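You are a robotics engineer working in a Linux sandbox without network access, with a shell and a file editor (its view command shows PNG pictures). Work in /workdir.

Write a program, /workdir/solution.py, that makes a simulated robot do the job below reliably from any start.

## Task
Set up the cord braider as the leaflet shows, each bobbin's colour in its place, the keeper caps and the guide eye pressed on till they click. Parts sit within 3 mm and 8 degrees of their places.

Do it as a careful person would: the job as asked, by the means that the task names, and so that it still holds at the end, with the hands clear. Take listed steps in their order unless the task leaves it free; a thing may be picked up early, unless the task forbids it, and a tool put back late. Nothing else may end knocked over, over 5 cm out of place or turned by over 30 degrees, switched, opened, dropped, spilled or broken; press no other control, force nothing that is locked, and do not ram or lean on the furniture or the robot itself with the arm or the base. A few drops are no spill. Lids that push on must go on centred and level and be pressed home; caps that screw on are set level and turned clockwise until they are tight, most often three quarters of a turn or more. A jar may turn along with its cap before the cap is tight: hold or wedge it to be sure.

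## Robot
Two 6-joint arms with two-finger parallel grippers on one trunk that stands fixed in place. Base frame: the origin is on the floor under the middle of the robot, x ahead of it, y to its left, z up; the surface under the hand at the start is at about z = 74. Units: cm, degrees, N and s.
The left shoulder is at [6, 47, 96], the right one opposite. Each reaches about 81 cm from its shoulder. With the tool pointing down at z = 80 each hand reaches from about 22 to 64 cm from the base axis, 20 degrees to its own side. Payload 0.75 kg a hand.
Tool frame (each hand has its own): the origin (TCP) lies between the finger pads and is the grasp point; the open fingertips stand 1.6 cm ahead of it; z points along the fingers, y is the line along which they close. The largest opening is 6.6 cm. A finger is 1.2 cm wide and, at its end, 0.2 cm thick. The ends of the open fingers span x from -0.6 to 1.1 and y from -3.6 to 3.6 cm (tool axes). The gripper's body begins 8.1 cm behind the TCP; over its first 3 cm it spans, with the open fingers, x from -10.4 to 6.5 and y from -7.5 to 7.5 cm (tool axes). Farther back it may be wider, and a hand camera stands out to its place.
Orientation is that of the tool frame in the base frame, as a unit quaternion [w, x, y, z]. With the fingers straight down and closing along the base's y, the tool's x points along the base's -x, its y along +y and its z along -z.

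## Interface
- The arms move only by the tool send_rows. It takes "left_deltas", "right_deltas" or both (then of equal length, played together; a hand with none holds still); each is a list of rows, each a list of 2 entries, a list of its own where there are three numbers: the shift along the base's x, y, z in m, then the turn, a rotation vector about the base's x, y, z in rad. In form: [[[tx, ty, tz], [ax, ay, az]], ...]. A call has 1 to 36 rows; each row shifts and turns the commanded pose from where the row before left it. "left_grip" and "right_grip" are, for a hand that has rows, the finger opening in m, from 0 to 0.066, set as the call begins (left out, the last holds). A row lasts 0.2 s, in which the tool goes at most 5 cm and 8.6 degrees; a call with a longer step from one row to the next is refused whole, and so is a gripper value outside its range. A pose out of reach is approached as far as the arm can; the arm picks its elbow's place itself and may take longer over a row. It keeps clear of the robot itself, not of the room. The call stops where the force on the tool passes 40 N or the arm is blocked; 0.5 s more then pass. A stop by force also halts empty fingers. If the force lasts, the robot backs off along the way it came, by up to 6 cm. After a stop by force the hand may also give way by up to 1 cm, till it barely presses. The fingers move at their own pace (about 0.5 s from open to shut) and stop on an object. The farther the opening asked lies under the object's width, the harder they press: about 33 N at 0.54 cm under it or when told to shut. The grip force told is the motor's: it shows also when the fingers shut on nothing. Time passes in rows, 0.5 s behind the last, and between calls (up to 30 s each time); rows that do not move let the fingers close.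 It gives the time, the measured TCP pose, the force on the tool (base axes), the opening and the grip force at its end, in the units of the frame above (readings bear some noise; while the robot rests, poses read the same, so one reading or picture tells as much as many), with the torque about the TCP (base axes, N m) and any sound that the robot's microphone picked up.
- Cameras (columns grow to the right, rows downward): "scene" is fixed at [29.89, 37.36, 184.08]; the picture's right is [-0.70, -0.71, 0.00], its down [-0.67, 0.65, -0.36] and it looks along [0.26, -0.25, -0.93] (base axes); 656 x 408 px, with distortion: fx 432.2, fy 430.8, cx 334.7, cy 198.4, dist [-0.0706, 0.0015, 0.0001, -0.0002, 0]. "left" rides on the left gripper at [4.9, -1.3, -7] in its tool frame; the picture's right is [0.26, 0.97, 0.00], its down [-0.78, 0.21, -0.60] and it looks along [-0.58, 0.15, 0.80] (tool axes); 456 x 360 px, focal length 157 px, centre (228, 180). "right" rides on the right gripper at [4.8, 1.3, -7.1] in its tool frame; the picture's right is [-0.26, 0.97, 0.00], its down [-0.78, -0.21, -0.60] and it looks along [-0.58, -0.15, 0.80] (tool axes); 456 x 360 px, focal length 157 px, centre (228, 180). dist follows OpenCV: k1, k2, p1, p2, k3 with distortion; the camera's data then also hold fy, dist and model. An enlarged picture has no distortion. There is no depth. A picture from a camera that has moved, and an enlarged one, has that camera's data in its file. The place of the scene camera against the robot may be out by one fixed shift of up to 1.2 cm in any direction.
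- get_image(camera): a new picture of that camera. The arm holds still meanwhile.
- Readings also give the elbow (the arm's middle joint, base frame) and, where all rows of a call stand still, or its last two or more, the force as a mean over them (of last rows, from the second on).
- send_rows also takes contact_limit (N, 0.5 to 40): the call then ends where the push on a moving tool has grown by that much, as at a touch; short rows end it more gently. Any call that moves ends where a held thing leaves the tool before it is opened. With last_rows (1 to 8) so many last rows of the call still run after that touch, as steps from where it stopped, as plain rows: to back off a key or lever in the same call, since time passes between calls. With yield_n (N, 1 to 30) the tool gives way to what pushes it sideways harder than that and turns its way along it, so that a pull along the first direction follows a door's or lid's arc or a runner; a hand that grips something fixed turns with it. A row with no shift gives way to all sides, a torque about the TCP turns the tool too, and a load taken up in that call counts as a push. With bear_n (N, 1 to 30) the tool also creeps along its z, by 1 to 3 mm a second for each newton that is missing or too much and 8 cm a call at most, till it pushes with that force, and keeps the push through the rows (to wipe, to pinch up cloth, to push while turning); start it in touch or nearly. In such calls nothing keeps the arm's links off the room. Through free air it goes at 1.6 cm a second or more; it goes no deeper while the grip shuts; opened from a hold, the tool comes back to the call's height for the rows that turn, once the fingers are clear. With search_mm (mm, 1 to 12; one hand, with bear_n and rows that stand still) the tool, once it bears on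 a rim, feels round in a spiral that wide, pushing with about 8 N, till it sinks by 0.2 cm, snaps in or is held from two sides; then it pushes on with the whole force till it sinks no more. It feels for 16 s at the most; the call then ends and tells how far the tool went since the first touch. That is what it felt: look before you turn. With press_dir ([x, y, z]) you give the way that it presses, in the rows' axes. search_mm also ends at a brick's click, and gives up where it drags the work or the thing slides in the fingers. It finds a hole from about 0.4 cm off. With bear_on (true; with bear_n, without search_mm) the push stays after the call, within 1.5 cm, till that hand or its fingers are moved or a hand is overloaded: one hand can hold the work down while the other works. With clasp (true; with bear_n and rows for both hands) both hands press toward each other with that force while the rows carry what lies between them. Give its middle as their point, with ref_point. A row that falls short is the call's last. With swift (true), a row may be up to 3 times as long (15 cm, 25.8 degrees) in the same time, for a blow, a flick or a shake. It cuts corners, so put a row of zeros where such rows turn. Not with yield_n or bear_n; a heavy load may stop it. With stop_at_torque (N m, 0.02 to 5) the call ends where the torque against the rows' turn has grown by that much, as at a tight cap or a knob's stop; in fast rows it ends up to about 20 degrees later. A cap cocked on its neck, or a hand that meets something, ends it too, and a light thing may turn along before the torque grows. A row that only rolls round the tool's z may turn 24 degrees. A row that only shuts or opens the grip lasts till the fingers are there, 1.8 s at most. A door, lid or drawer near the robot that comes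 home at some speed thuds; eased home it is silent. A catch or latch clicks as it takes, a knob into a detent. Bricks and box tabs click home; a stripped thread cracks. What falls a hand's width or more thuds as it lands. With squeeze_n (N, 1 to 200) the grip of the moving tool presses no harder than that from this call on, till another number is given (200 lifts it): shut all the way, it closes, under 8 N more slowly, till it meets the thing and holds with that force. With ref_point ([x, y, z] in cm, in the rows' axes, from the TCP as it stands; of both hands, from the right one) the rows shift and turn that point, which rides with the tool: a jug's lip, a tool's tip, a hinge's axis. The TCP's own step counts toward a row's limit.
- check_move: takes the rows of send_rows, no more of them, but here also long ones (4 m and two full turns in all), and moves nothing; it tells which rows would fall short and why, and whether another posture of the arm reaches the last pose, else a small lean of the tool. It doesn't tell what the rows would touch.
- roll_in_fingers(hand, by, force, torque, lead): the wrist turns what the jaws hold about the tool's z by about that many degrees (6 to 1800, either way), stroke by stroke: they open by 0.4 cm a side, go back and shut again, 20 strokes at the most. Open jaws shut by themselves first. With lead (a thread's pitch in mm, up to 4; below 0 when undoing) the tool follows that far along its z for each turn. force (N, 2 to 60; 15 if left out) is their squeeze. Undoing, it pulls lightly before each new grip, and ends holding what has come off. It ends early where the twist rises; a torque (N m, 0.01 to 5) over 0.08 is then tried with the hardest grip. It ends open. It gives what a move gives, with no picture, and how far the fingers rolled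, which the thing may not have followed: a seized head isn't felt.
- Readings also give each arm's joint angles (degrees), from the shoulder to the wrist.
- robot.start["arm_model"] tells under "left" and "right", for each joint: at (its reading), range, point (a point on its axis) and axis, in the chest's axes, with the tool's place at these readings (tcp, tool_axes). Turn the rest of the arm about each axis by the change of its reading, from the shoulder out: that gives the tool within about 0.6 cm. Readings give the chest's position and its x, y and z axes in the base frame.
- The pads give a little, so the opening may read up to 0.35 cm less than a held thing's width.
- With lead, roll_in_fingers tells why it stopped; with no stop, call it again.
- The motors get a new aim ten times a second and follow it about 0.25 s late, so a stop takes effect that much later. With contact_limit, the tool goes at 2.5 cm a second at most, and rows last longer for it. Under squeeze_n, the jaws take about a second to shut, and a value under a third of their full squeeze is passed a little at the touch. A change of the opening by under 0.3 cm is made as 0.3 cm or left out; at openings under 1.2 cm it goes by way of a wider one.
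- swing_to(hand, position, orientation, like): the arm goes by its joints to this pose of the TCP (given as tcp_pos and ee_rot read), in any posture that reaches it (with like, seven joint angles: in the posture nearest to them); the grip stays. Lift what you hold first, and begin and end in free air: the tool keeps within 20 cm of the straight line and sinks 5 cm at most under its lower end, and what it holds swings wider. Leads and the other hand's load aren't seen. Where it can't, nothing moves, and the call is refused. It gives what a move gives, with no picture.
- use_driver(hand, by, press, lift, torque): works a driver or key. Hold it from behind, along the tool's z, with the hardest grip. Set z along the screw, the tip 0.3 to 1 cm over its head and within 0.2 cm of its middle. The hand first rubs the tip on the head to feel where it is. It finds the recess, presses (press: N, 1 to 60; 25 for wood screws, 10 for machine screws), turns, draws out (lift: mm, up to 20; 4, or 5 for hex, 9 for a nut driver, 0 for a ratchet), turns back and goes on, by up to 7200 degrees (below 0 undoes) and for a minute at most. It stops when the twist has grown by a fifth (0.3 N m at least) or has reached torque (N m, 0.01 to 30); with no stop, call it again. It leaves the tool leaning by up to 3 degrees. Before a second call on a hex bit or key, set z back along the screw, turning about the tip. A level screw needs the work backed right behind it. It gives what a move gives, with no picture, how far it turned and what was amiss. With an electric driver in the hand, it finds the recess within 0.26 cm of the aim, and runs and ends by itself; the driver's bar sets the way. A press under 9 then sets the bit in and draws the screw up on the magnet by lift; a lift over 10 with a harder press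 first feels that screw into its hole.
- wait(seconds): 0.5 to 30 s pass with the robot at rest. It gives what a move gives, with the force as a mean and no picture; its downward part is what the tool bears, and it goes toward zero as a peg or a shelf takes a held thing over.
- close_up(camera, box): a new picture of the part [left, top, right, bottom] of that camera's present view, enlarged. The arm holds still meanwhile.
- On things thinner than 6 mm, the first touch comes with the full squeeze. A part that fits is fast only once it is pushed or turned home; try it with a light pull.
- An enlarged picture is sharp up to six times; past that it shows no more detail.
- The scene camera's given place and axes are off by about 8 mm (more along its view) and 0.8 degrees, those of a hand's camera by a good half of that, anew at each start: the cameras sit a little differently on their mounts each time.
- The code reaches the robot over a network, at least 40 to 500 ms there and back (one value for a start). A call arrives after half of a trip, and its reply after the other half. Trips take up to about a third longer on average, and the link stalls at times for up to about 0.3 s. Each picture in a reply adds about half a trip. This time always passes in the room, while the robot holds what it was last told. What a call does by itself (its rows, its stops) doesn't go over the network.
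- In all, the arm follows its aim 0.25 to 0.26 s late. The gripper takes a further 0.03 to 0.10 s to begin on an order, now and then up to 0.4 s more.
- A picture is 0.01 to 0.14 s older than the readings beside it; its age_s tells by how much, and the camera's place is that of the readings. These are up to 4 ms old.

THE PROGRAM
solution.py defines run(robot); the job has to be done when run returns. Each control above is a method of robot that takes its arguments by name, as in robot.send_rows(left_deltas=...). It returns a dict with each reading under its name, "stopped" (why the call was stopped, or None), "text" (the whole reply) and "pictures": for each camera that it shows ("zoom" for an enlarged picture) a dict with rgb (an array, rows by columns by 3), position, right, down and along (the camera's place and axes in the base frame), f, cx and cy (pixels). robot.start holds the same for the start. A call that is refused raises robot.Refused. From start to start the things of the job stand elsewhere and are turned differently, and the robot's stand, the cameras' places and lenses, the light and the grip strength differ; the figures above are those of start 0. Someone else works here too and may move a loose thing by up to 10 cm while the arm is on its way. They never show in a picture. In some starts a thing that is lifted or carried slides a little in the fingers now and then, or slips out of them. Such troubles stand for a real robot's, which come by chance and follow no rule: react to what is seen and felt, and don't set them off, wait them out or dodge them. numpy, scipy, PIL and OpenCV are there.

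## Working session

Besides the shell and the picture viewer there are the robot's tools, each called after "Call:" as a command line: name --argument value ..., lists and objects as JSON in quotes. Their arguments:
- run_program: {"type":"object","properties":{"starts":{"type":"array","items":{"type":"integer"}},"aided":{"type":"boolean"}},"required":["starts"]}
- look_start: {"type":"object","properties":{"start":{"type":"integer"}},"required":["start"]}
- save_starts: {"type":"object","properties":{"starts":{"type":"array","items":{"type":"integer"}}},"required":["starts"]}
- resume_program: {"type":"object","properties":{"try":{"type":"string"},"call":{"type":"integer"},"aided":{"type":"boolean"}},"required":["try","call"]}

Start 0 reads:
time_s: 0.0
left_tcp_pos: [33.59, 11.06, 103.62]
left_ee_rot: [-0.007, 0.001, 1.0, 0.01]
left_contact_force: [-0.3, -0.6, -0.9]
left_ft_torque: [0.01, -0.03, -0.02]
left_finger_gap: 6.61
left_grip_force: 0.0
left_joint angles: [52.5, 19.9, 0.0, 67.4, 0.0, 94.0, 52.3]
left_elbow: [15.59, 34.5, 122.2]
right_tcp_pos: [30.34, -18.17, 106.58]
right_ee_rot: [-0.006, -0.002, 1.0, -0.008]
right_contact_force: [0.4, -0.4, 0.9]
right_ft_torque: [0.0, -0.01, 0.02]
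right_finger_gap: 6.61
right_grip_force: 0.1
right_joint angles: [49.8, 4.3, 0.0, 83.7, 0.0, 93.2, 49.5]
right_elbow: [11.3, -40.79, 125.5]
chest position: [0.0, 0.02, 96.0]
chest axes: [[1.0, 0.0, 0.0], [0.0, 1.0, 0.0], [0.0, 0.0, 1.0]]
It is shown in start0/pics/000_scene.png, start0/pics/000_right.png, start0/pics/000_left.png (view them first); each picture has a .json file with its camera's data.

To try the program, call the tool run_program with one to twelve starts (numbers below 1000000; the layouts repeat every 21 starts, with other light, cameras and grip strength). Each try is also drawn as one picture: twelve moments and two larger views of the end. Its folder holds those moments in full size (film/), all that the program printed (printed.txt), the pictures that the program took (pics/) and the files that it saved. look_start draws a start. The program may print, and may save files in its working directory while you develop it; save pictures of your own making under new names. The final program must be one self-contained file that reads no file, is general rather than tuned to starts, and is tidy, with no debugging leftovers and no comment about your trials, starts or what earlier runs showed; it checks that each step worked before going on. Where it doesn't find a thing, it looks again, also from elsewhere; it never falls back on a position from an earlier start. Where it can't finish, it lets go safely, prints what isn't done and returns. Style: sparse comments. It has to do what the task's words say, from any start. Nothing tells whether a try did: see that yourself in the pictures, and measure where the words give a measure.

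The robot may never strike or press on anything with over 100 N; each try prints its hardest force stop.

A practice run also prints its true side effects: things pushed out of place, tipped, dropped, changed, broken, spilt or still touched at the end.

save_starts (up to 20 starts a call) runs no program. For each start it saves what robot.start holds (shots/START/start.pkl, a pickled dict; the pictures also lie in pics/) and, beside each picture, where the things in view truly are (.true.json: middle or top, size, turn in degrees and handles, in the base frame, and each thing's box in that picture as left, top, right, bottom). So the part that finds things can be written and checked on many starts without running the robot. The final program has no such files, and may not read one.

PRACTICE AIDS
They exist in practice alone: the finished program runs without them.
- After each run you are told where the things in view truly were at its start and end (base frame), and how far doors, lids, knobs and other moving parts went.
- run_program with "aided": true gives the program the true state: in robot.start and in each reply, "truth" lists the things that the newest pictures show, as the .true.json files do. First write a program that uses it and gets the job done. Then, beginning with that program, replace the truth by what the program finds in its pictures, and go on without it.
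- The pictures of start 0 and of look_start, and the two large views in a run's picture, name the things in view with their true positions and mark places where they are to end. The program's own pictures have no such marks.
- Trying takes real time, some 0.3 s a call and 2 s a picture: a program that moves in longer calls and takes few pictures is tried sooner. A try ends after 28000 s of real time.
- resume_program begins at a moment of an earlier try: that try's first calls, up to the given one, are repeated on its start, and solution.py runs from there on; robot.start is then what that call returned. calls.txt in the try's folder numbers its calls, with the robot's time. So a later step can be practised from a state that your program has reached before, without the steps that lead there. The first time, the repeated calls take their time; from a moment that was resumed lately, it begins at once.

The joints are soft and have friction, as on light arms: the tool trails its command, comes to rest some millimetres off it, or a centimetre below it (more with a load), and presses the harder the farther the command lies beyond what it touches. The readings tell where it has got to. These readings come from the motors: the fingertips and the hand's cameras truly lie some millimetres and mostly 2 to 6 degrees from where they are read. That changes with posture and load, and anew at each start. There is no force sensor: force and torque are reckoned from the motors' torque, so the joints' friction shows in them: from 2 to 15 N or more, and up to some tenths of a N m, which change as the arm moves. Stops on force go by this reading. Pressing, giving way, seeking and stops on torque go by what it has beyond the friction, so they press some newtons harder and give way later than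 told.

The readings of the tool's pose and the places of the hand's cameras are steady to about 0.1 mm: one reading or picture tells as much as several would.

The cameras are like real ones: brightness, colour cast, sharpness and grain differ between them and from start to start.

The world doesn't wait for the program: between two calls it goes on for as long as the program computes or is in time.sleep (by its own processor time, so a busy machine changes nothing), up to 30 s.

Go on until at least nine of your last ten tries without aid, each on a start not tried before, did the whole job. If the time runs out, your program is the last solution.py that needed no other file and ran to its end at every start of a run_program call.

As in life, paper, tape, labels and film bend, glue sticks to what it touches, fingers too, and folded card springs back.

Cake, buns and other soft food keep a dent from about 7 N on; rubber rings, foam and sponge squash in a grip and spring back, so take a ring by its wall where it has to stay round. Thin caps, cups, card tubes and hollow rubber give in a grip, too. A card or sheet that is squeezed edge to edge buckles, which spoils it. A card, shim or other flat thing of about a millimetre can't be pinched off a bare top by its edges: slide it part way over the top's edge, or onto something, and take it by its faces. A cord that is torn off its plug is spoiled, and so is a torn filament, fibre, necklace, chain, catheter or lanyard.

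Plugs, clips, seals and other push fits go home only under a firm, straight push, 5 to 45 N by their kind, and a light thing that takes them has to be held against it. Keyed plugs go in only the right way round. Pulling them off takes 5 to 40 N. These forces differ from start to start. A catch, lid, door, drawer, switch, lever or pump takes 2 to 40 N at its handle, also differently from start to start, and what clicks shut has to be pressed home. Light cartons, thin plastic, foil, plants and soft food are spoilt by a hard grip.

```bash
cd /workdir && ls -laR . | head -50 && for f in start0/pics/*.json; do echo $f; cat $f; echo; done; nproc; free -g; python3 -c "import cv2, numpy, scipy; print(cv2.__version__, numpy.__version__, scipy.__version__)"
```

```text
.:
total 16
drwxr-xr-x  4 agent agent 4096 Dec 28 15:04 .
drwxr-xr-x 22 root  root  4096 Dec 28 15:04 ..
drwxr-xr-x  2 agent agent 4096 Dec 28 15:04 pics
drwxr-xr-x  3 agent agent 4096 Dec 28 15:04 start0

./pics:
total 8
drwxr-xr-x 2 agent agent 4096 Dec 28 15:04 .
drwxr-xr-x 4 agent agent 4096 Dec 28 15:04 ..

./start0:
total 12
drwxr-xr-x 3 agent agent 4096 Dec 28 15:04 .
drwxr-xr-x 4 agent agent 4096 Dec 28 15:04 ..
drwxr-xr-x 2 agent agent 4096 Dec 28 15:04 pics

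./start0/pics:
total 912
drwxr-xr-x 2 agent agent   4096 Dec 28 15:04 .
drwxr-xr-x 3 agent agent   4096 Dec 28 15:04 ..
-rw-r--r-- 1 agent agent    193 Jan  1  1970 000_left.json
-rw-r--r-- 1 agent agent 258094 Jan  1  1970 000_left.png
-rw-r--r-- 1 agent agent    199 Jan  1  1970 000_right.json
-rw-r--r-- 1 agent agent 229542 Jan  1  1970 000_right.png
-rw-r--r-- 1 agent agent    274 Jan  1  1970 000_scene.json
-rw-r--r-- 1 agent agent 416959 Jan  1  1970 000_scene.png
start0/pics/000_left.json
{"position": [28.84, 9.68, 110.65], "right": [-0.2549, 0.9668, 0.0216], "down": [0.7839, 0.1934, 0.59], "along": [0.5661, 0.1673, -0.8071], "f": 157.4, "cx": 228.0, "cy": 180.0, "age_s": 0.033}
start0/pics/000_right.json
{"position": [25.66, -16.85, 113.73], "right": [0.2517, 0.9677, -0.0177], "down": [0.7842, -0.1932, 0.5897], "along": [0.5673, -0.1623, -0.8074], "f": 157.4, "cx": 228.0, "cy": 180.0, "age_s": 0.035}
start0/pics/000_scene.json
{"position": [29.89, 37.36, 184.08], "right": [-0.6995, -0.7146, 0.0], "down": [-0.6666, 0.6526, -0.3602], "along": [0.2574, -0.252, -0.9329], "f": 432.2, "cx": 334.7, "cy": 198.4, "fy": 430.8, "dist": [-0.0706, 0.0015, 0.0001, -0.0002, 0], "model": "radial", "age_s": 0.04}
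2
               total        used        free      shared  buff/cache   available
Mem:               3           0           3           0           0           3
Swap:              0           0           0
4.12.0 2.3.5 1.16.1
```

View /workdir/start0/pics/000_scene.png

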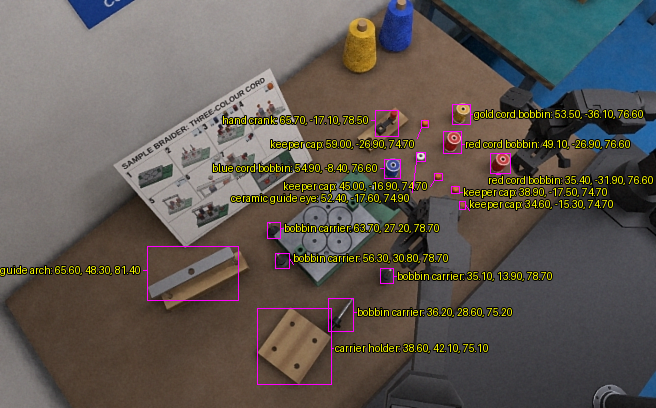

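View /workdir/start0/pics/000_right.png

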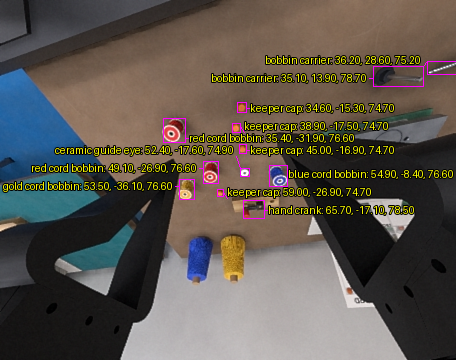

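View /workdir/start0/pics/000_left.png

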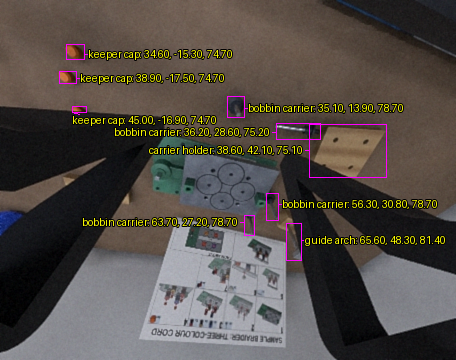

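Call:
save_starts --starts '[0,1,2,3,4,5,6,7,8,9,10,11,12,13,14,15,16,17,18,19]'

```text
shots/0: start.pkl, pics/000_scene.true.json, pics/000_right.true.json, pics/000_left.true.json
shots/1: start.pkl, pics/000_scene.true.json, pics/000_right.true.json, pics/000_left.true.json
shots/2: start.pkl, pics/000_scene.true.json, pics/000_right.true.json, pics/000_left.true.json
shots/3: start.pkl, pics/000_scene.true.json, pics/000_right.true.json, pics/000_left.true.json
shots/4: start.pkl, pics/000_scene.true.json, pics/000_right.true.json, pics/000_left.true.json
shots/5: start.pkl, pics/000_scene.true.json, pics/000_right.true.json, pics/000_left.true.json
shots/6: start.pkl, pics/000_scene.true.json, pics/000_right.true.json, pics/000_left.true.json
shots/7: start.pkl, pics/000_scene.true.json, pics/000_right.true.json, pics/000_left.true.json
shots/8: start.pkl, pics/000_scene.true.json, pics/000_right.true.json, pics/000_left.true.json
shots/9: start.pkl, pics/000_scene.true.json, pics/000_right.true.json, pics/000_left.true.json
shots/10: start.pkl, pics/000_scene.true.json, pics/000_right.true.json, pics/000_left.true.json
shots/11: start.pkl, pics/000_scene.true.json, pics/000_right.true.json, pics/000_left.true.json
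shots/12: start.pkl, pics/000_scene.true.json, pics/000_right.true.json, pics/000_left.true.json
shots/13: start.pkl, pics/000_scene.true.json, pics/000_right.true.json, pics/000_left.true.json
shots/14: start.pkl, pics/000_scene.true.json, pics/000_right.true.json, pics/000_left.true.json
shots/15: start.pkl, pics/000_scene.true.json, pics/000_right.true.json, pics/000_left.true.json
shots/16: start.pkl, pics/000_scene.true.json, pics/000_right.true.json, pics/000_left.true.json
shots/17: start.pkl, pics/000_scene.true.json, pics/000_right.true.json, pics/000_left.true.json
shots/18: start.pkl, pics/000_scene.true.json, pics/000_right.true.json, pics/000_left.true.json
shots/19: start.pkl, pics/000_scene.true.json, pics/000_right.true.json, pics/000_left.true.json
```

```bash
cd /workdir && ls -R shots | head -30; cat shots/0/pics/*scene*.true.json
```

```text
shots:
0
1
10
11
12
13
14
15
16
17
18
19
2
3
4
5
6
7
8
9

shots/0:
pics
start.pkl

shots/0/pics:
000_left.json
000_left.png
000_left.true.json
{"time_s": 0.0, "things": [{"name": "bobbin carrier", "centre": [35.1, 13.9, 78.7], "size": [3.4, 3.4, 9.5], "yaw": -79.0, "tilt": 0, "foot_top_z": [74.0, 83.5], "box": [380, 268, 393, 283]}, {"name": "red cord bobbin", "centre": [49.1, -26.9, 76.6], "size": [3.9, 3.9, 5.2], "yaw": 27.0, "tilt": 0, "foot_top_z": [74.0, 79.2], "box": [443, 131, 461, 153]}, {"name": "bobbin carrier", "centre": [36.2, 28.6, 75.2], "size": [3.4, 3.4, 9.5], "yaw": 150.0, "tilt": 100, "foot_top_z": [72.4, 77.9], "box": [328, 298, 353, 331]}, {"name": "gold cord bobbin", "centre": [53.5, -36.1, 76.6], "size": [3.9, 3.9, 5.2], "yaw": 138.0, "tilt": 0, "foot_top_z": [74.0, 79.2], "box": [452, 104, 470, 124]}, {"name": "bobbin carrier", "centre": [63.7, 27.2, 78.7], "size": [3.4, 3.4, 9.5], "yaw":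 129.0, "tilt": 0, "foot_top_z": [74.0, 83.5], "box": [267, 222, 280, 238]}, {"name": "red cord bobbin", "centre": [35.4, -31.9, 76.6], "size": [3.9, 3.9, 5.2], "yaw": 72.0, "tilt": 0, "foot_top_z": [74.0, 79.2], "box": [490, 153, 510, 173]}, {"name": "bobbin carrier", "centre": [56.3, 30.8, 78.7], "size": [3.4, 3.4, 9.5], "yaw": -125.0, "tilt": 0, "foot_top_z": [74.0, 83.5], "box": [275, 253, 289, 268]}, {"name": "blue cord bobbin", "centre": [54.9, -8.4, 76.6], "size": [3.9, 3.9, 5.2], "yaw": -37.0, "tilt": 0, "foot_top_z": [74.0, 79.2], "box": [384, 159, 400, 178]}, {"name": "guide arch", "centre": [65.6, 48.3, 81.4], "size": [20.4, 2.8, 13.7], "yaw": -105.0, "tilt": 0, "foot_top_z": [74.6, 88.3], "box": [147, 246, 238, 300]}, {"name": "hand crank", "centre": [65.7, -17.1, 78.5], "size": [7.0, 2.4, 5.0], "yaw": -92.0, "tilt": 0, "foot_top_z": [76.0, 81.0], "box": [375, 110, 398, 136]}, {"name": "keeper cap", "centre": [38.9, -17.5, 74.7], "size": [1.9, 1.9, 1.5], "yaw": -159.0, "tilt": 0, "foot_top_z": [74.0, 75.5], "box": [451, 186, 459, 193]}, {"name": "keeper cap", "centre": [59.0, -26.9, 74.7], "size": [1.9, 1.9, 1.5], "yaw": 148.0, "tilt": 0, "foot_top_z": [74.0, 75.5], "box": [421, 120, 428, 127]}, {"name": "keeper cap", "centre": [45.0, -16.9, 74.7], "size": [1.9, 1.9, 1.5], "yaw": -137.0, "tilt": 0, "foot_top_z": [74.0, 75.5], "box": [434, 173, 442, 180]}, {"name": "keeper cap", "centre": [34.6, -15.3, 74.7], "size": [1.9, 1.9, 1.5], "yaw": -28.0, "tilt": 0, "foot_top_z": [74.0, 75.5], "box": [459, 201, 465, 209]}, {"name": "ceramic guide eye", "centre": [52.4, -17.6, 74.9], "size": [2.4, 2.3, 1.8], "yaw": 32.0, "tilt": 0, "foot_top_z": [74.0, 75.8], "box": [416, 152, 425, 161]}, {"name": "carrier holder", "centre": [38.6, 42.1, 75.1], "size": [13.2, 12.4, 2.2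], "yaw": -78.0, "tilt": 0, "foot_top_z": [74.0, 76.2], "box": [257, 308, 331, 384]}]}
```

```bash
cd /workdir && cat > solution.py <<'EOF'
import numpy as np
def run(robot):
    s = robot.start
    for k, v in s.items():
        if k != 'pictures':
            print(k, repr(v))
    for box in ([100,55,330,255],[110,110,230,200],[190,60,310,150],[140,160,260,250],[210,110,330,200],[260,180,440,300],[140,230,260,320],[350,95,430,155],[240,290,370,390]):
        r = robot.close_up(camera='scene', box=box)
        p = r['pictures']
        print({k: {a: (b if a != 'rgb' else b.shape) for a, b in v.items()} for k, v in p.items()})
    print(r['text'])
    print(r.keys())
EOF
python3 - <<'EOF'
import cv2, numpy as np
for n,rng in enumerate([range(0,6),range(6,12),range(12,18)]):
    ims=[cv2.imread(f'/workdir/shots/{i}/pics/000_scene.png') for i in rng]
    print([i.shape for i in ims])
    ims=[cv2.resize(i,(656,408)) for i in ims]
    cv2.imwrite(f'/workdir/pics/m{n}.png',np.vstack([np.hstack(ims[i:i+2]) for i in (0,2,4)]))
EOF
```

```text
[(408, 656, 3), (408, 656, 3), (408, 656, 3), (408, 656, 3), (408, 656, 3), (408, 656, 3)]
[(408, 656, 3), (408, 656, 3), (408, 656, 3), (408, 656, 3), (408, 656, 3), (408, 656, 3)]
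[(408, 656, 3), (408, 656, 3), (408, 656, 3), (408, 656, 3), (408, 656, 3), (408, 656, 3)]
```

Call:
run_program --starts '[0]' --aided true

```text
start 0: the program ran to its end; ended at 2 s after 9 calls; force stops 0; side effects: none; picture: runs/002_start0/film.png
truly, at the start (base frame, cm): bobbin carrier middle [35.1, 13.9, 78.7], turned -79.0 degrees; red cord bobbin middle [49.1, -26.9, 76.6], turned 27.0 degrees; bobbin carrier middle [36.2, 28.6, 75.2], turned 150.0 degrees; gold cord bobbin middle [53.5, -36.1, 76.6], turned 138.0 degrees; bobbin carrier middle [63.7, 27.2, 78.7], turned 129.0 degrees; red cord bobbin middle [35.4, -31.9, 76.6], turned 72.0 degrees; bobbin carrier middle [56.3, 30.8, 78.7], turned -125.0 degrees; blue cord bobbin middle [54.9, -8.4, 76.6], turned -37.0 degrees; guide arch middle [65.6, 48.3, 81.4], turned -105.0 degrees; hand crank middle [65.7, -17.1, 78.5], turned -92.0 degrees; keeper cap middle [38.9, -17.5, 74.7], turned -159.0 degrees; keeper cap middle [59.0, -26.9, 74.7], turned 148.0 degrees; keeper cap middle [45.0, -16.9, 74.7], turned -137.0 degrees; keeper cap middle [34.6, -15.3, 74.7], turned -28.0 degrees; ceramic guide eye middle [52.4, -17.6, 74.9], turned 32.0 degrees; carrier holder middle [38.6, 42.1, 75.1], turned -78.0 degrees
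truly, at the end (base frame, cm): bobbin carrier middle [35.1, 13.9, 78.7], turned -79.0 degrees; red cord bobbin middle [49.1, -26.9, 76.6], turned 27.0 degrees; bobbin carrier middle [36.2, 28.6, 75.2], turned 150.0 degrees; gold cord bobbin middle [53.5, -36.1, 76.6], turned 138.0 degrees; bobbin carrier middle [63.7, 27.2, 78.7], turned 129.0 degrees; red cord bobbin middle [35.4, -31.9, 76.6], turned 72.0 degrees; bobbin carrier middle [56.3, 30.8, 78.7], turned -125.0 degrees; blue cord bobbin middle [54.9, -8.4, 76.6], turned -37.0 degrees; guide arch middle [65.6, 48.3, 81.4], turned -105.0 degrees; hand crank middle [65.7, -17.1, 78.5], turned -92.0 degrees; keeper cap middle [38.9, -17.5, 74.7], turned -159.0 degrees; keeper cap middle [59.0, -26.9, 74.7], turned 148.0 degrees; keeper cap middle [45.0, -16.9, 74.7], turned -137.0 degrees; keeper cap middle [34.6, -15.3, 74.7], turned -28.0 degrees; ceramic guide eye middle [52.4, -17.6, 74.9], turned 32.0 degrees; carrier holder middle [38.6, 42.1, 75.1], turned -78.0 degrees
8]), 'right': array([-0.6995, -0.7146,  0.    ]), 'down': array([-0.6666,  0.6526, -0.3602]), 'along': array([ 0.2574, -0.252 , -0.9329]), 'f': 861.6, 'cx': 573.8, 'cy': 295.7, 'age_s': 0.073, 'rgb': (412, 656, 3)}}
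{'zoom': {'position': array([ 29.89,  37.36, 184.08]), 'right': array([-0.6995, -0.7146,  0.    ]), 'down': array([-0.6666,  0.6526, -0.3602]), 'along': array([ 0.2574, -0.252 , -0.9329]), 'f': 1926.7, 'cx': 1074.7, 'cy': 404.4, 'age_s': 0.062, 'rgb': (412, 656, 3)}}
{'zoom': {'position': array([ 29.89,  37.36, 184.08]), 'right': array([-0.6995, -0.7146,  0.    ]), 'down': array([-0.6666,  0.6526, -0.3602]), 'along': array([ 0.2574, -0.252 , -0.9329]), 'f': 1924.8, 'cx': 710.2, 'cy': 628.2, 'age_s': 0.062, 'rgb': (412, 656, 3)}}
{'zoom': {'position': array([ 29.89,  37.36, 184.08]), 'right': array([-0.6995, -0.7146,  0.    ]), 'down': array([-0.6666,  0.6526, -0.3602]), 'along': array([ 0.2574, -0.252 , -0.9329]), 'f': 1939.8, 'cx': 939.7, 'cy': 175.6, 'age_s': 0.062, 'rgb': (412, 656, 3)}}
{'zoom': {'position': array([ 29.89,  37.36, 184.08]), 'right': array([-0.6995, -0.7146,  0.    ]), 'down': array([-0.6666,  0.6526, -0.3602]), 'along': array([ 0.2574, -0.252 , -0.9329]), 'f': 1953.0, 'cx': 622.8, 'cy': 404.3, 'age_s': 0.051, 'rgb': (412, 656, 3)}}
{'zoom': {'position': array([ 29.89,  37.36, 184.08]), 'right': array([-0.6995, -0.7146,  0.    ]), 'down': array([-0.6666,  0.6526, -0.3602]), 'along': array([ 0.2574, -0.252 , -0.9329]), 'f': 1467.3, 'cx': 275.2, 'cy': 62.7, 'age_s': 0.041, 'rgb': (412, 656, 3)}}
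{'zoom': {'position': array([ 29.89,  37.36, 184.08]), 'right': array([-0.6995, -0.7146,  0.    ]), 'down': array([-0.6666,  0.6526, -0.3602]), 'along': array([ 0.2574, -0.252 , -0.9329]), 'f': 1917.4, 'cx': 934.9, 'cy': -140.9, 'age_s': 0.03, 'rgb': (412, 656, 3)}}
{'zoom': {'position': array([ 29.89,  37.36, 184.08]), 'right': array([-0.6995, -0.7146,  0.    ]), 'down': array([-0.6666,  0.6526, -0.3602]), 'along': array([ 0.2574, -0.252 , -0.9329]), 'f': 2919.6, 'cx': -48.3, 'cy': 705.9, 'age_s': 0.077, 'rgb': (412, 656, 3)}}
{'zoom': {'position': array([ 29.89,  37.36, 184.08]), 'right': array([-0.6995, -0.7146,  0.    ]), 'down': array([-0.6666,  0.6526, -0.3602]), 'along': array([ 0.2574, -0.252 , -0.9329]), 'f': 1719.6, 'cx': 448.4, 'cy': -367.1, 'age_s': 0.066, 'rgb': (412, 656, 3)}}
3.98 times; it has an f, cx and cy of its own
dict_keys(['stopped', 'text', '3.98 times; it has an f, cx and cy of its own', 'truth', 'pictures'])
```

```bash
cd /workdir && ls -R runs | head -60; cut -c1-3500 runs/002_start0/printed.txt | head -40
```

```text
runs:
002_start0

runs/002_start0:
calls.txt
film
film.png
pics
printed.txt
solution.py

runs/002_start0/film:
00_0s.png
01_0s.png
02_0s.png
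03_0s.png
04_0s.png
05_0s.png
06_2s.png
07_2s.png
08_2s.png
09_2s.png
10_2s.png
11_2s.png

runs/002_start0/pics:
000_left.json
000_left.png
000_right.json
000_right.png
000_scene.json
000_scene.png
001_zoom.json
001_zoom.png
002_zoom.json
002_zoom.png
003_zoom.json
003_zoom.png
004_zoom.json
004_zoom.png
005_zoom.json
005_zoom.png
006_zoom.json
006_zoom.png
007_zoom.json
007_zoom.png
008_zoom.json
008_zoom.png
009_zoom.json
009_zoom.png
stopped None
text 'time_s: 0.0\nleft_tcp_pos: [33.59, 11.06, 103.62]\nleft_ee_rot: [-0.007, 0.001, 1.0, 0.01]\nleft_contact_force: [-0.3, -0.6, -0.9]\nleft_ft_torque: [0.01, -0.03, -0.02]\nleft_finger_gap: 6.61\nleft_grip_force: 0.0\nleft_joint angles: [52.5, 19.9, 0.0, 67.4, 0.0, 94.0, 52.3]\nleft_elbow: [15.59, 34.5, 122.2]\nright_tcp_pos: [30.34, -18.17, 106.58]\nright_ee_rot: [-0.006, -0.002, 1.0, -0.008]\nright_contact_force: [0.4, -0.4, 0.9]\nright_ft_torque: [0.0, -0.01, 0.02]\nright_finger_gap: 6.61\nright_grip_force: 0.1\nright_joint angles: [49.8, 4.3, 0.0, 83.7, 0.0, 93.2, 49.5]\nright_elbow: [11.3, -40.79, 125.5]\nchest position: [0.0, 0.02, 96.0]\nchest axes: [[1.0, 0.0, 0.0], [0.0, 1.0, 0.0], [0.0, 0.0, 1.0]]'
time_s 0.0
left_tcp_pos [33.59, 11.06, 103.62]
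left_ee_rot [-0.007, 0.001, 1.0, 0.01]
left_contact_force [-0.3, -0.6, -0.9]
left_ft_torque [0.01, -0.03, -0.02]
left_finger_gap 6.61
left_grip_force 0.0
left_joint angles [52.5, 19.9, 0.0, 67.4, 0.0, 94.0, 52.3]
left_elbow [15.59, 34.5, 122.2]
right_tcp_pos [30.34, -18.17, 106.58]
right_ee_rot [-0.006, -0.002, 1.0, -0.008]
right_contact_force [0.4, -0.4, 0.9]
right_ft_torque [0.0, -0.01, 0.02]
right_finger_gap 6.61
right_grip_force 0.1
right_joint angles [49.8, 4.3, 0.0, 83.7, 0.0, 93.2, 49.5]
right_elbow [11.3, -40.79, 125.5]
chest position [0.0, 0.02, 96.0]
chest axes [[1.0, 0.0, 0.0], [0.0, 1.0, 0.0], [0.0, 0.0, 1.0]]
truth [{'name': 'bobbin carrier', 'centre': [35.1, 13.9, 78.7], 'size': [3.4, 3.4, 9.5], 'yaw': -79.0, 'tilt': 0, 'foot_top_z': [74.0, 83.5]}, {'name': 'red cord bobbin', 'centre': [49.1, -26.9, 76.6], 'size': [3.9, 3.9, 5.2], 'yaw': 27.0, 'tilt': 0, 'foot_top_z': [74.0, 79.2]}, {'name': 'bobbin carrier', 'centre': [36.2, 28.6, 75.2], 'size': [3.4, 3.4, 9.5], 'yaw': 150.0, 'tilt': 100, 'foot_top_z': [72.4, 77.9]}, {'name': 'gold cord bobbin', 'centre': [53.5, -36.1, 76.6], 'size': [3.9, 3.9, 5.2], 'yaw': 138.0, 'tilt': 0, 'foot_top_z': [74.0, 79.2]}, {'name': 'bobbin carrier', 'centre': [63.7, 27.2, 78.7], 'size': [3.4, 3.4, 9.5], 'yaw': 129.0, 'tilt': 0, 'foot_top_z': [74.0, 83.5]}, {'name': 'red cord bobbin', 'centre': [35.4, -31.9, 76.6], 'size': [3.9, 3.9, 5.2], 'yaw': 72.0, 'tilt': 0, 'foot_top_z': [74.0, 79.2]}, {'name': 'bobbin carrier', 'centre': [56.3, 30.8, 78.7], 'size': [3.4, 3.4, 9.5], 'yaw': -125.0, 'tilt': 0, 'foot_top_z': [74.0, 83.5]}, {'name': 'blue cord bobbin', 'centre': [54.9, -8.4, 76.6], 'size': [3.9, 3.9, 5.2], 'yaw': -37.0, 'tilt': 0, 'foot_top_z': [74.0, 79.2]}, {'name': 'guide arch', 'centre': [65.6, 48.3, 81.4], 'size': [20.4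, 2.8, 13.7], 'yaw': -105.0, 'tilt': 0, 'foot_top_z': [74.6, 88.3]}, {'name': 'hand crank', 'centre': [65.7, -17.1, 78.5], 'size': [7.0, 2.4, 5.0], 'yaw': -92.0, 'tilt': 0, 'foot_top_z': [76.0, 81.0]}, {'name': 'keeper cap', 'centre': [38.9, -17.5, 74.7], 'size': [1.9, 1.9, 1.5], 'yaw': -159.0, 'tilt': 0, 'foot_top_z': [74.0, 75.5]}, {'name': 'keeper cap', 'centre': [59.0, -26.9, 74.7], 'size': [1.9, 1.9, 1.5], 'yaw': 148.0, 'tilt': 0, 'foot_top_z': [74.0, 75.5]}, {'name': 'keeper cap', 'centre': [45.0, -16.9, 74.7], 'size': [1.9, 1.9, 1.5], 'yaw': -137.0, 'tilt': 0, 'foot_top_z': [74.0, 75.5]}, {'name': 'keeper cap', 'centre': [34.6, -15.3, 74.7], 'size': [1.9, 1.9, 1.5], 'yaw': -28.0, 'tilt': 0, 'foot_top_z': [74.0, 75.5]}, {'name': 'ceramic guide eye', 'centre': [52.4, -17.6, 74.9], 'size': [2.4, 2.3, 1.8], 'yaw': 32.0, 'tilt': 0, 'foot_top_z': [74.0, 75.8]}, {'name': 'carrier holder', 'centre': [38.6, 42.1, 75.1], 'size': [13.2, 12.4, 2.2], 'yaw': -78.0, 'tilt': 0, 'foot_top_z': [74.0, 76.2]}]
arm_model {'left': {'at': [52.48, 19.86, 0.0, 67.45, 0.0, 94.03, 52.33], 'range': [[-175.0, 175.0], [-104.0, 70.0], [0.0, 0.0], [2.0, 178.0], [-175.0, 175.0], [-105.0, 126.0], [-175.0, 175.0]], 'point': [[6.0, 47.0, -4.81], [6.0, 47.0, 0.0], [6.0, 47.0, 0.0], [15.62, 34.47, 26.19], [27.78, 18.63, 27.13], [33.87, 10.7, 27.6], [33.72, 10.9, 17.13]], 'axis': [[0.0, 0.0, -1.0], [0.7932, 0.609, 0.0], [0.0, 0.0, 0.0], [0.7932, 0.609, 0.0], [-0.6083, 0.7923, -0.047], [0.7932, 0.609, -0.0001], [0.0143, -0.0185, 0.9997]], 'slides': [False, False, False, False, False, False, False], 'tcp': [33.59, 11.07, 7.63], 'tool_axes': [[-0.9999, 0.0017, 0.0135], [0.002, 0.9998, 0.0185], [-0.0135, 0.0185, -0.9997]]}, 'right': {'at': [49.8, 4.25, 0.0, 83.66, 0.03, 93.25, 49.54], 'range': [[-175.0, 175.0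], [-104.0, 70.0], [0.0, 0.0], [2.0, 178.0], [-175.0, 175.0], [-105.0, 126.0], [-175.0, 175.0]], 'point': [[6.0, -47.0, -4.8], [6.0, -47.0, 0.0], [6.0, -47.0, 0.0], [11.27, -40.77, 29.48], [24.17, -25.5, 30.2], [30.62, -17.87, 30.57], [30.48, -18.03, 20.09]], 'axis': [[0.0, 0.0, 1.0], [-0.7638, 0.6455, 0.0], [0.0, 0.0, 0.0], [-0.7638, 0.6455, 0.0], [0.6451, 0.7633, 0.0364], [-0.7638, 0.6455, 0.0006], [-0.0136, -0.0151, -0.9998]], 'slides': [False, False, False, False, False, False, False], 'tcp': [30.36, -18.17, 10.6], 'tool_axes': [[-0.9999, -0.0036, 0.0128], [-0.0038, 0.9999, -0.0151], [-0.0128, -0.0151, -0.9998]]}}
{'zoom': {'position': array([ 29.89,  37.36, 184.08]), 'right': array([-0.6995, -0.7146,  0.    ]), 'down': array([-0.6666,  0.6526, -0.3602]), 'along': array([ 0.2574, -0.252 , -0.9329]), 'f': 861.6, 'cx': 573.8, 'cy': 295.7, 'age_s': 0.073, 'rgb': (412, 656, 3)}}
{'zoom': {'position': array([ 29.89,  37.36, 184.08]), 'right': array([-0.6995, -0.7146,  0.    ]), 'down': array([-0.6666,  0.6526, -0.3602]), 'along': array([ 0.2574, -0.252 , -0.9329]), 'f': 1926.7, 'cx': 1074.7, 'cy': 404.4, 'age_s': 0.062, 'rgb': (412, 656, 3)}}
{'zoom': {'position': array([ 29.89,  37.36, 184.08]), 'right': array([-0.6995, -0.7146,  0.    ]), 'down': array([-0.6666,  0.6526, -0.3602]), 'along': array([ 0.2574, -0.252 , -0.9329]), 'f': 1924.8, 'cx': 710.2, 'cy': 628.2, 'age_s': 0.062, 'rgb': (412, 656, 3)}}
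{'zoom': {'position': array([ 29.89,  37.36, 184.08]), 'right': array([-0.6995, -0.7146,  0.    ]), 'down': array([-0.6666,  0.6526, -0.3602]), 'along': array([ 0.2574, -0.252 , -0.9329]), 'f': 1939.8, 'cx': 939.7, 'cy': 175.6, 'age_s': 0.062, 'rgb': (412, 656, 3)}}
{'zoom': {'position': array([ 29.89,  37.36, 184.08]), 'right': array([-0.6995, -0.7146,  0.    ]), 'down': array([-0.6666,  0.6526, -0.3602]), 'along': array([ 0.2574, -0.252 , -0.9329]), 'f': 1953.0, 'cx': 622.8, 'cy': 404.3, 'age_s': 0.051, 'rgb': (412, 656, 3)}}
{'zoom': {'position': array([ 29.89,  37.36, 184.08]), 'right': array([-0.6995, -0.7146,  0.    ]), 'down': array([-0.6666,  0.6526, -0.3602]), 'along': array([ 0.2574, -0.252 , -0.9329]), 'f': 1467.3, 'cx': 275.2, 'cy': 62.7, 'age_s': 0.041, 'rgb': (412, 656, 3)}}
{'zoom': {'position': array([ 29.89,  37.36, 184.08]), 'right': array([-0.6995, -0.7146,  0.    ]), 'down': array([-0.6666,  0.6526, -0.3602]), 'along': array([ 0.2574, -0.252 , -0.9329]), 'f': 1917.4, 'cx': 934.9, 'cy': -140.9, 'age_s': 0.03, 'rgb': (412, 656, 3)}}
{'zoom': {'position': array([ 29.89,  37.36, 184.08]), 'right': array([-0.6995, -0.7146,  0.    ]), 'down': array([-0.6666,  0.6526, -0.3602]), 'along': array([ 0.2574, -0.252 , -0.9329]), 'f': 2919.6, 'cx': -48.3, 'cy': 705.9, 'age_s': 0.077, 'rgb': (412, 656, 3)}}
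{'zoom': {'position': array([ 29.89,  37.36, 184.08]), 'right': array([-0.6995, -0.7146,  0.    ]), 'down': array([-0.6666,  0.6526, -0.3602]), 'along': array([ 0.2574, -0.252 , -0.9329]), 'f': 1719.6, 'cx': 448.4, 'cy': -367.1, 'age_s': 0.066, 'rgb': (412, 656, 3)}}
3.98 times; it has an f, cx and cy of its own
dict_keys(['stopped', 'text', '3.98 times; it has an f, cx and cy of its own', 'truth', 'pictures'])
```

View /workdir/pics/m0.png

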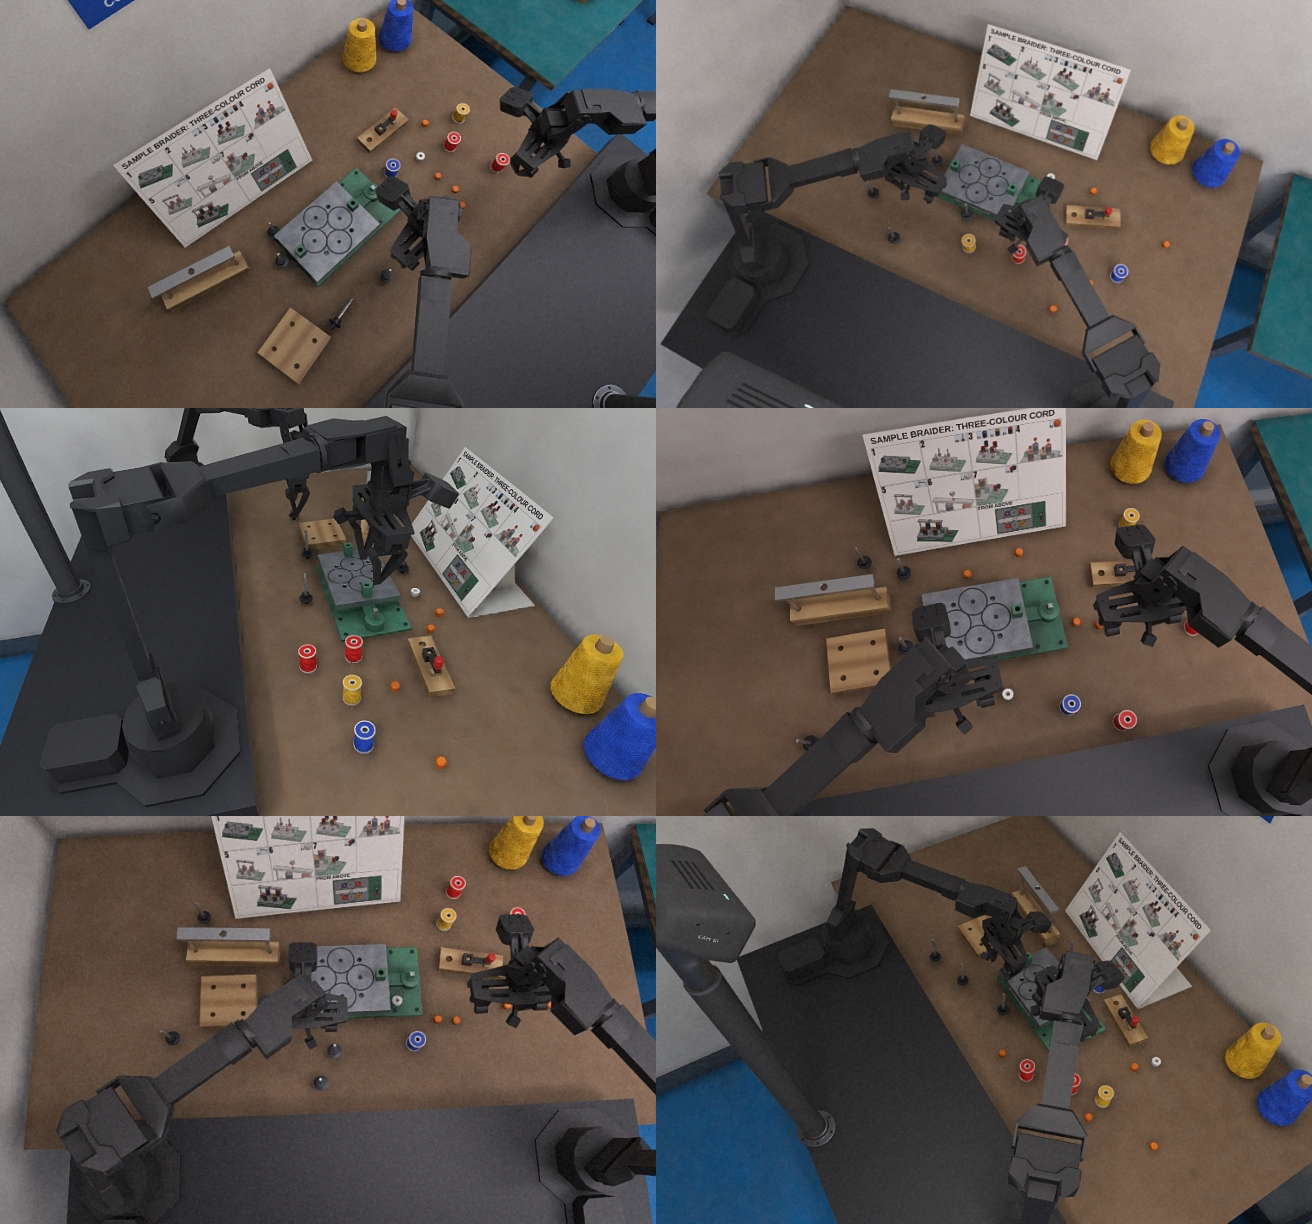

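```bash
cd /workdir && cat > mont.py <<'EOF'
import sys, cv2, numpy as np
# usage: mont.py out cols scale files...
out, cols, sc = sys.argv[1], int(sys.argv[2]), float(sys.argv[3])
ims = [cv2.imread(f) for f in sys.argv[4:]]
ims = [cv2.resize(i, None, fx=sc, fy=sc, interpolation=cv2.INTER_CUBIC if sc > 1 else cv2.INTER_AREA) for i in ims]
h = max(i.shape[0] for i in ims); w = max(i.shape[1] for i in ims)
rows = (len(ims) + cols - 1) // cols
M = np.zeros((rows * h, cols * w, 3), np.uint8)
for k, i in enumerate(ims):
    i = i.copy()
    cv2.putText(i, sys.argv[4 + k].split('/')[-1][:-4], (3, 12), 0, 0.42, (0, 255, 255), 1)
    M[k // cols * h:k // cols * h + i.shape[0], k % cols * w:k % cols * w + i.shape[1]] = i
cv2.imwrite(out, M)
EOF
P=runs/002_start0/pics; python3 mont.py pics/a.png 2 1.3 $P/002_zoom.png $P/003_zoom.png $P/004_zoom.png $P/005_zoom.png;  python3 mont.py pics/b.png 2 1.2 $P/006_zoom.png $P/007_zoom.png $P/008_zoom.png $P/009_zoom.png
```

```text
(no output)
```

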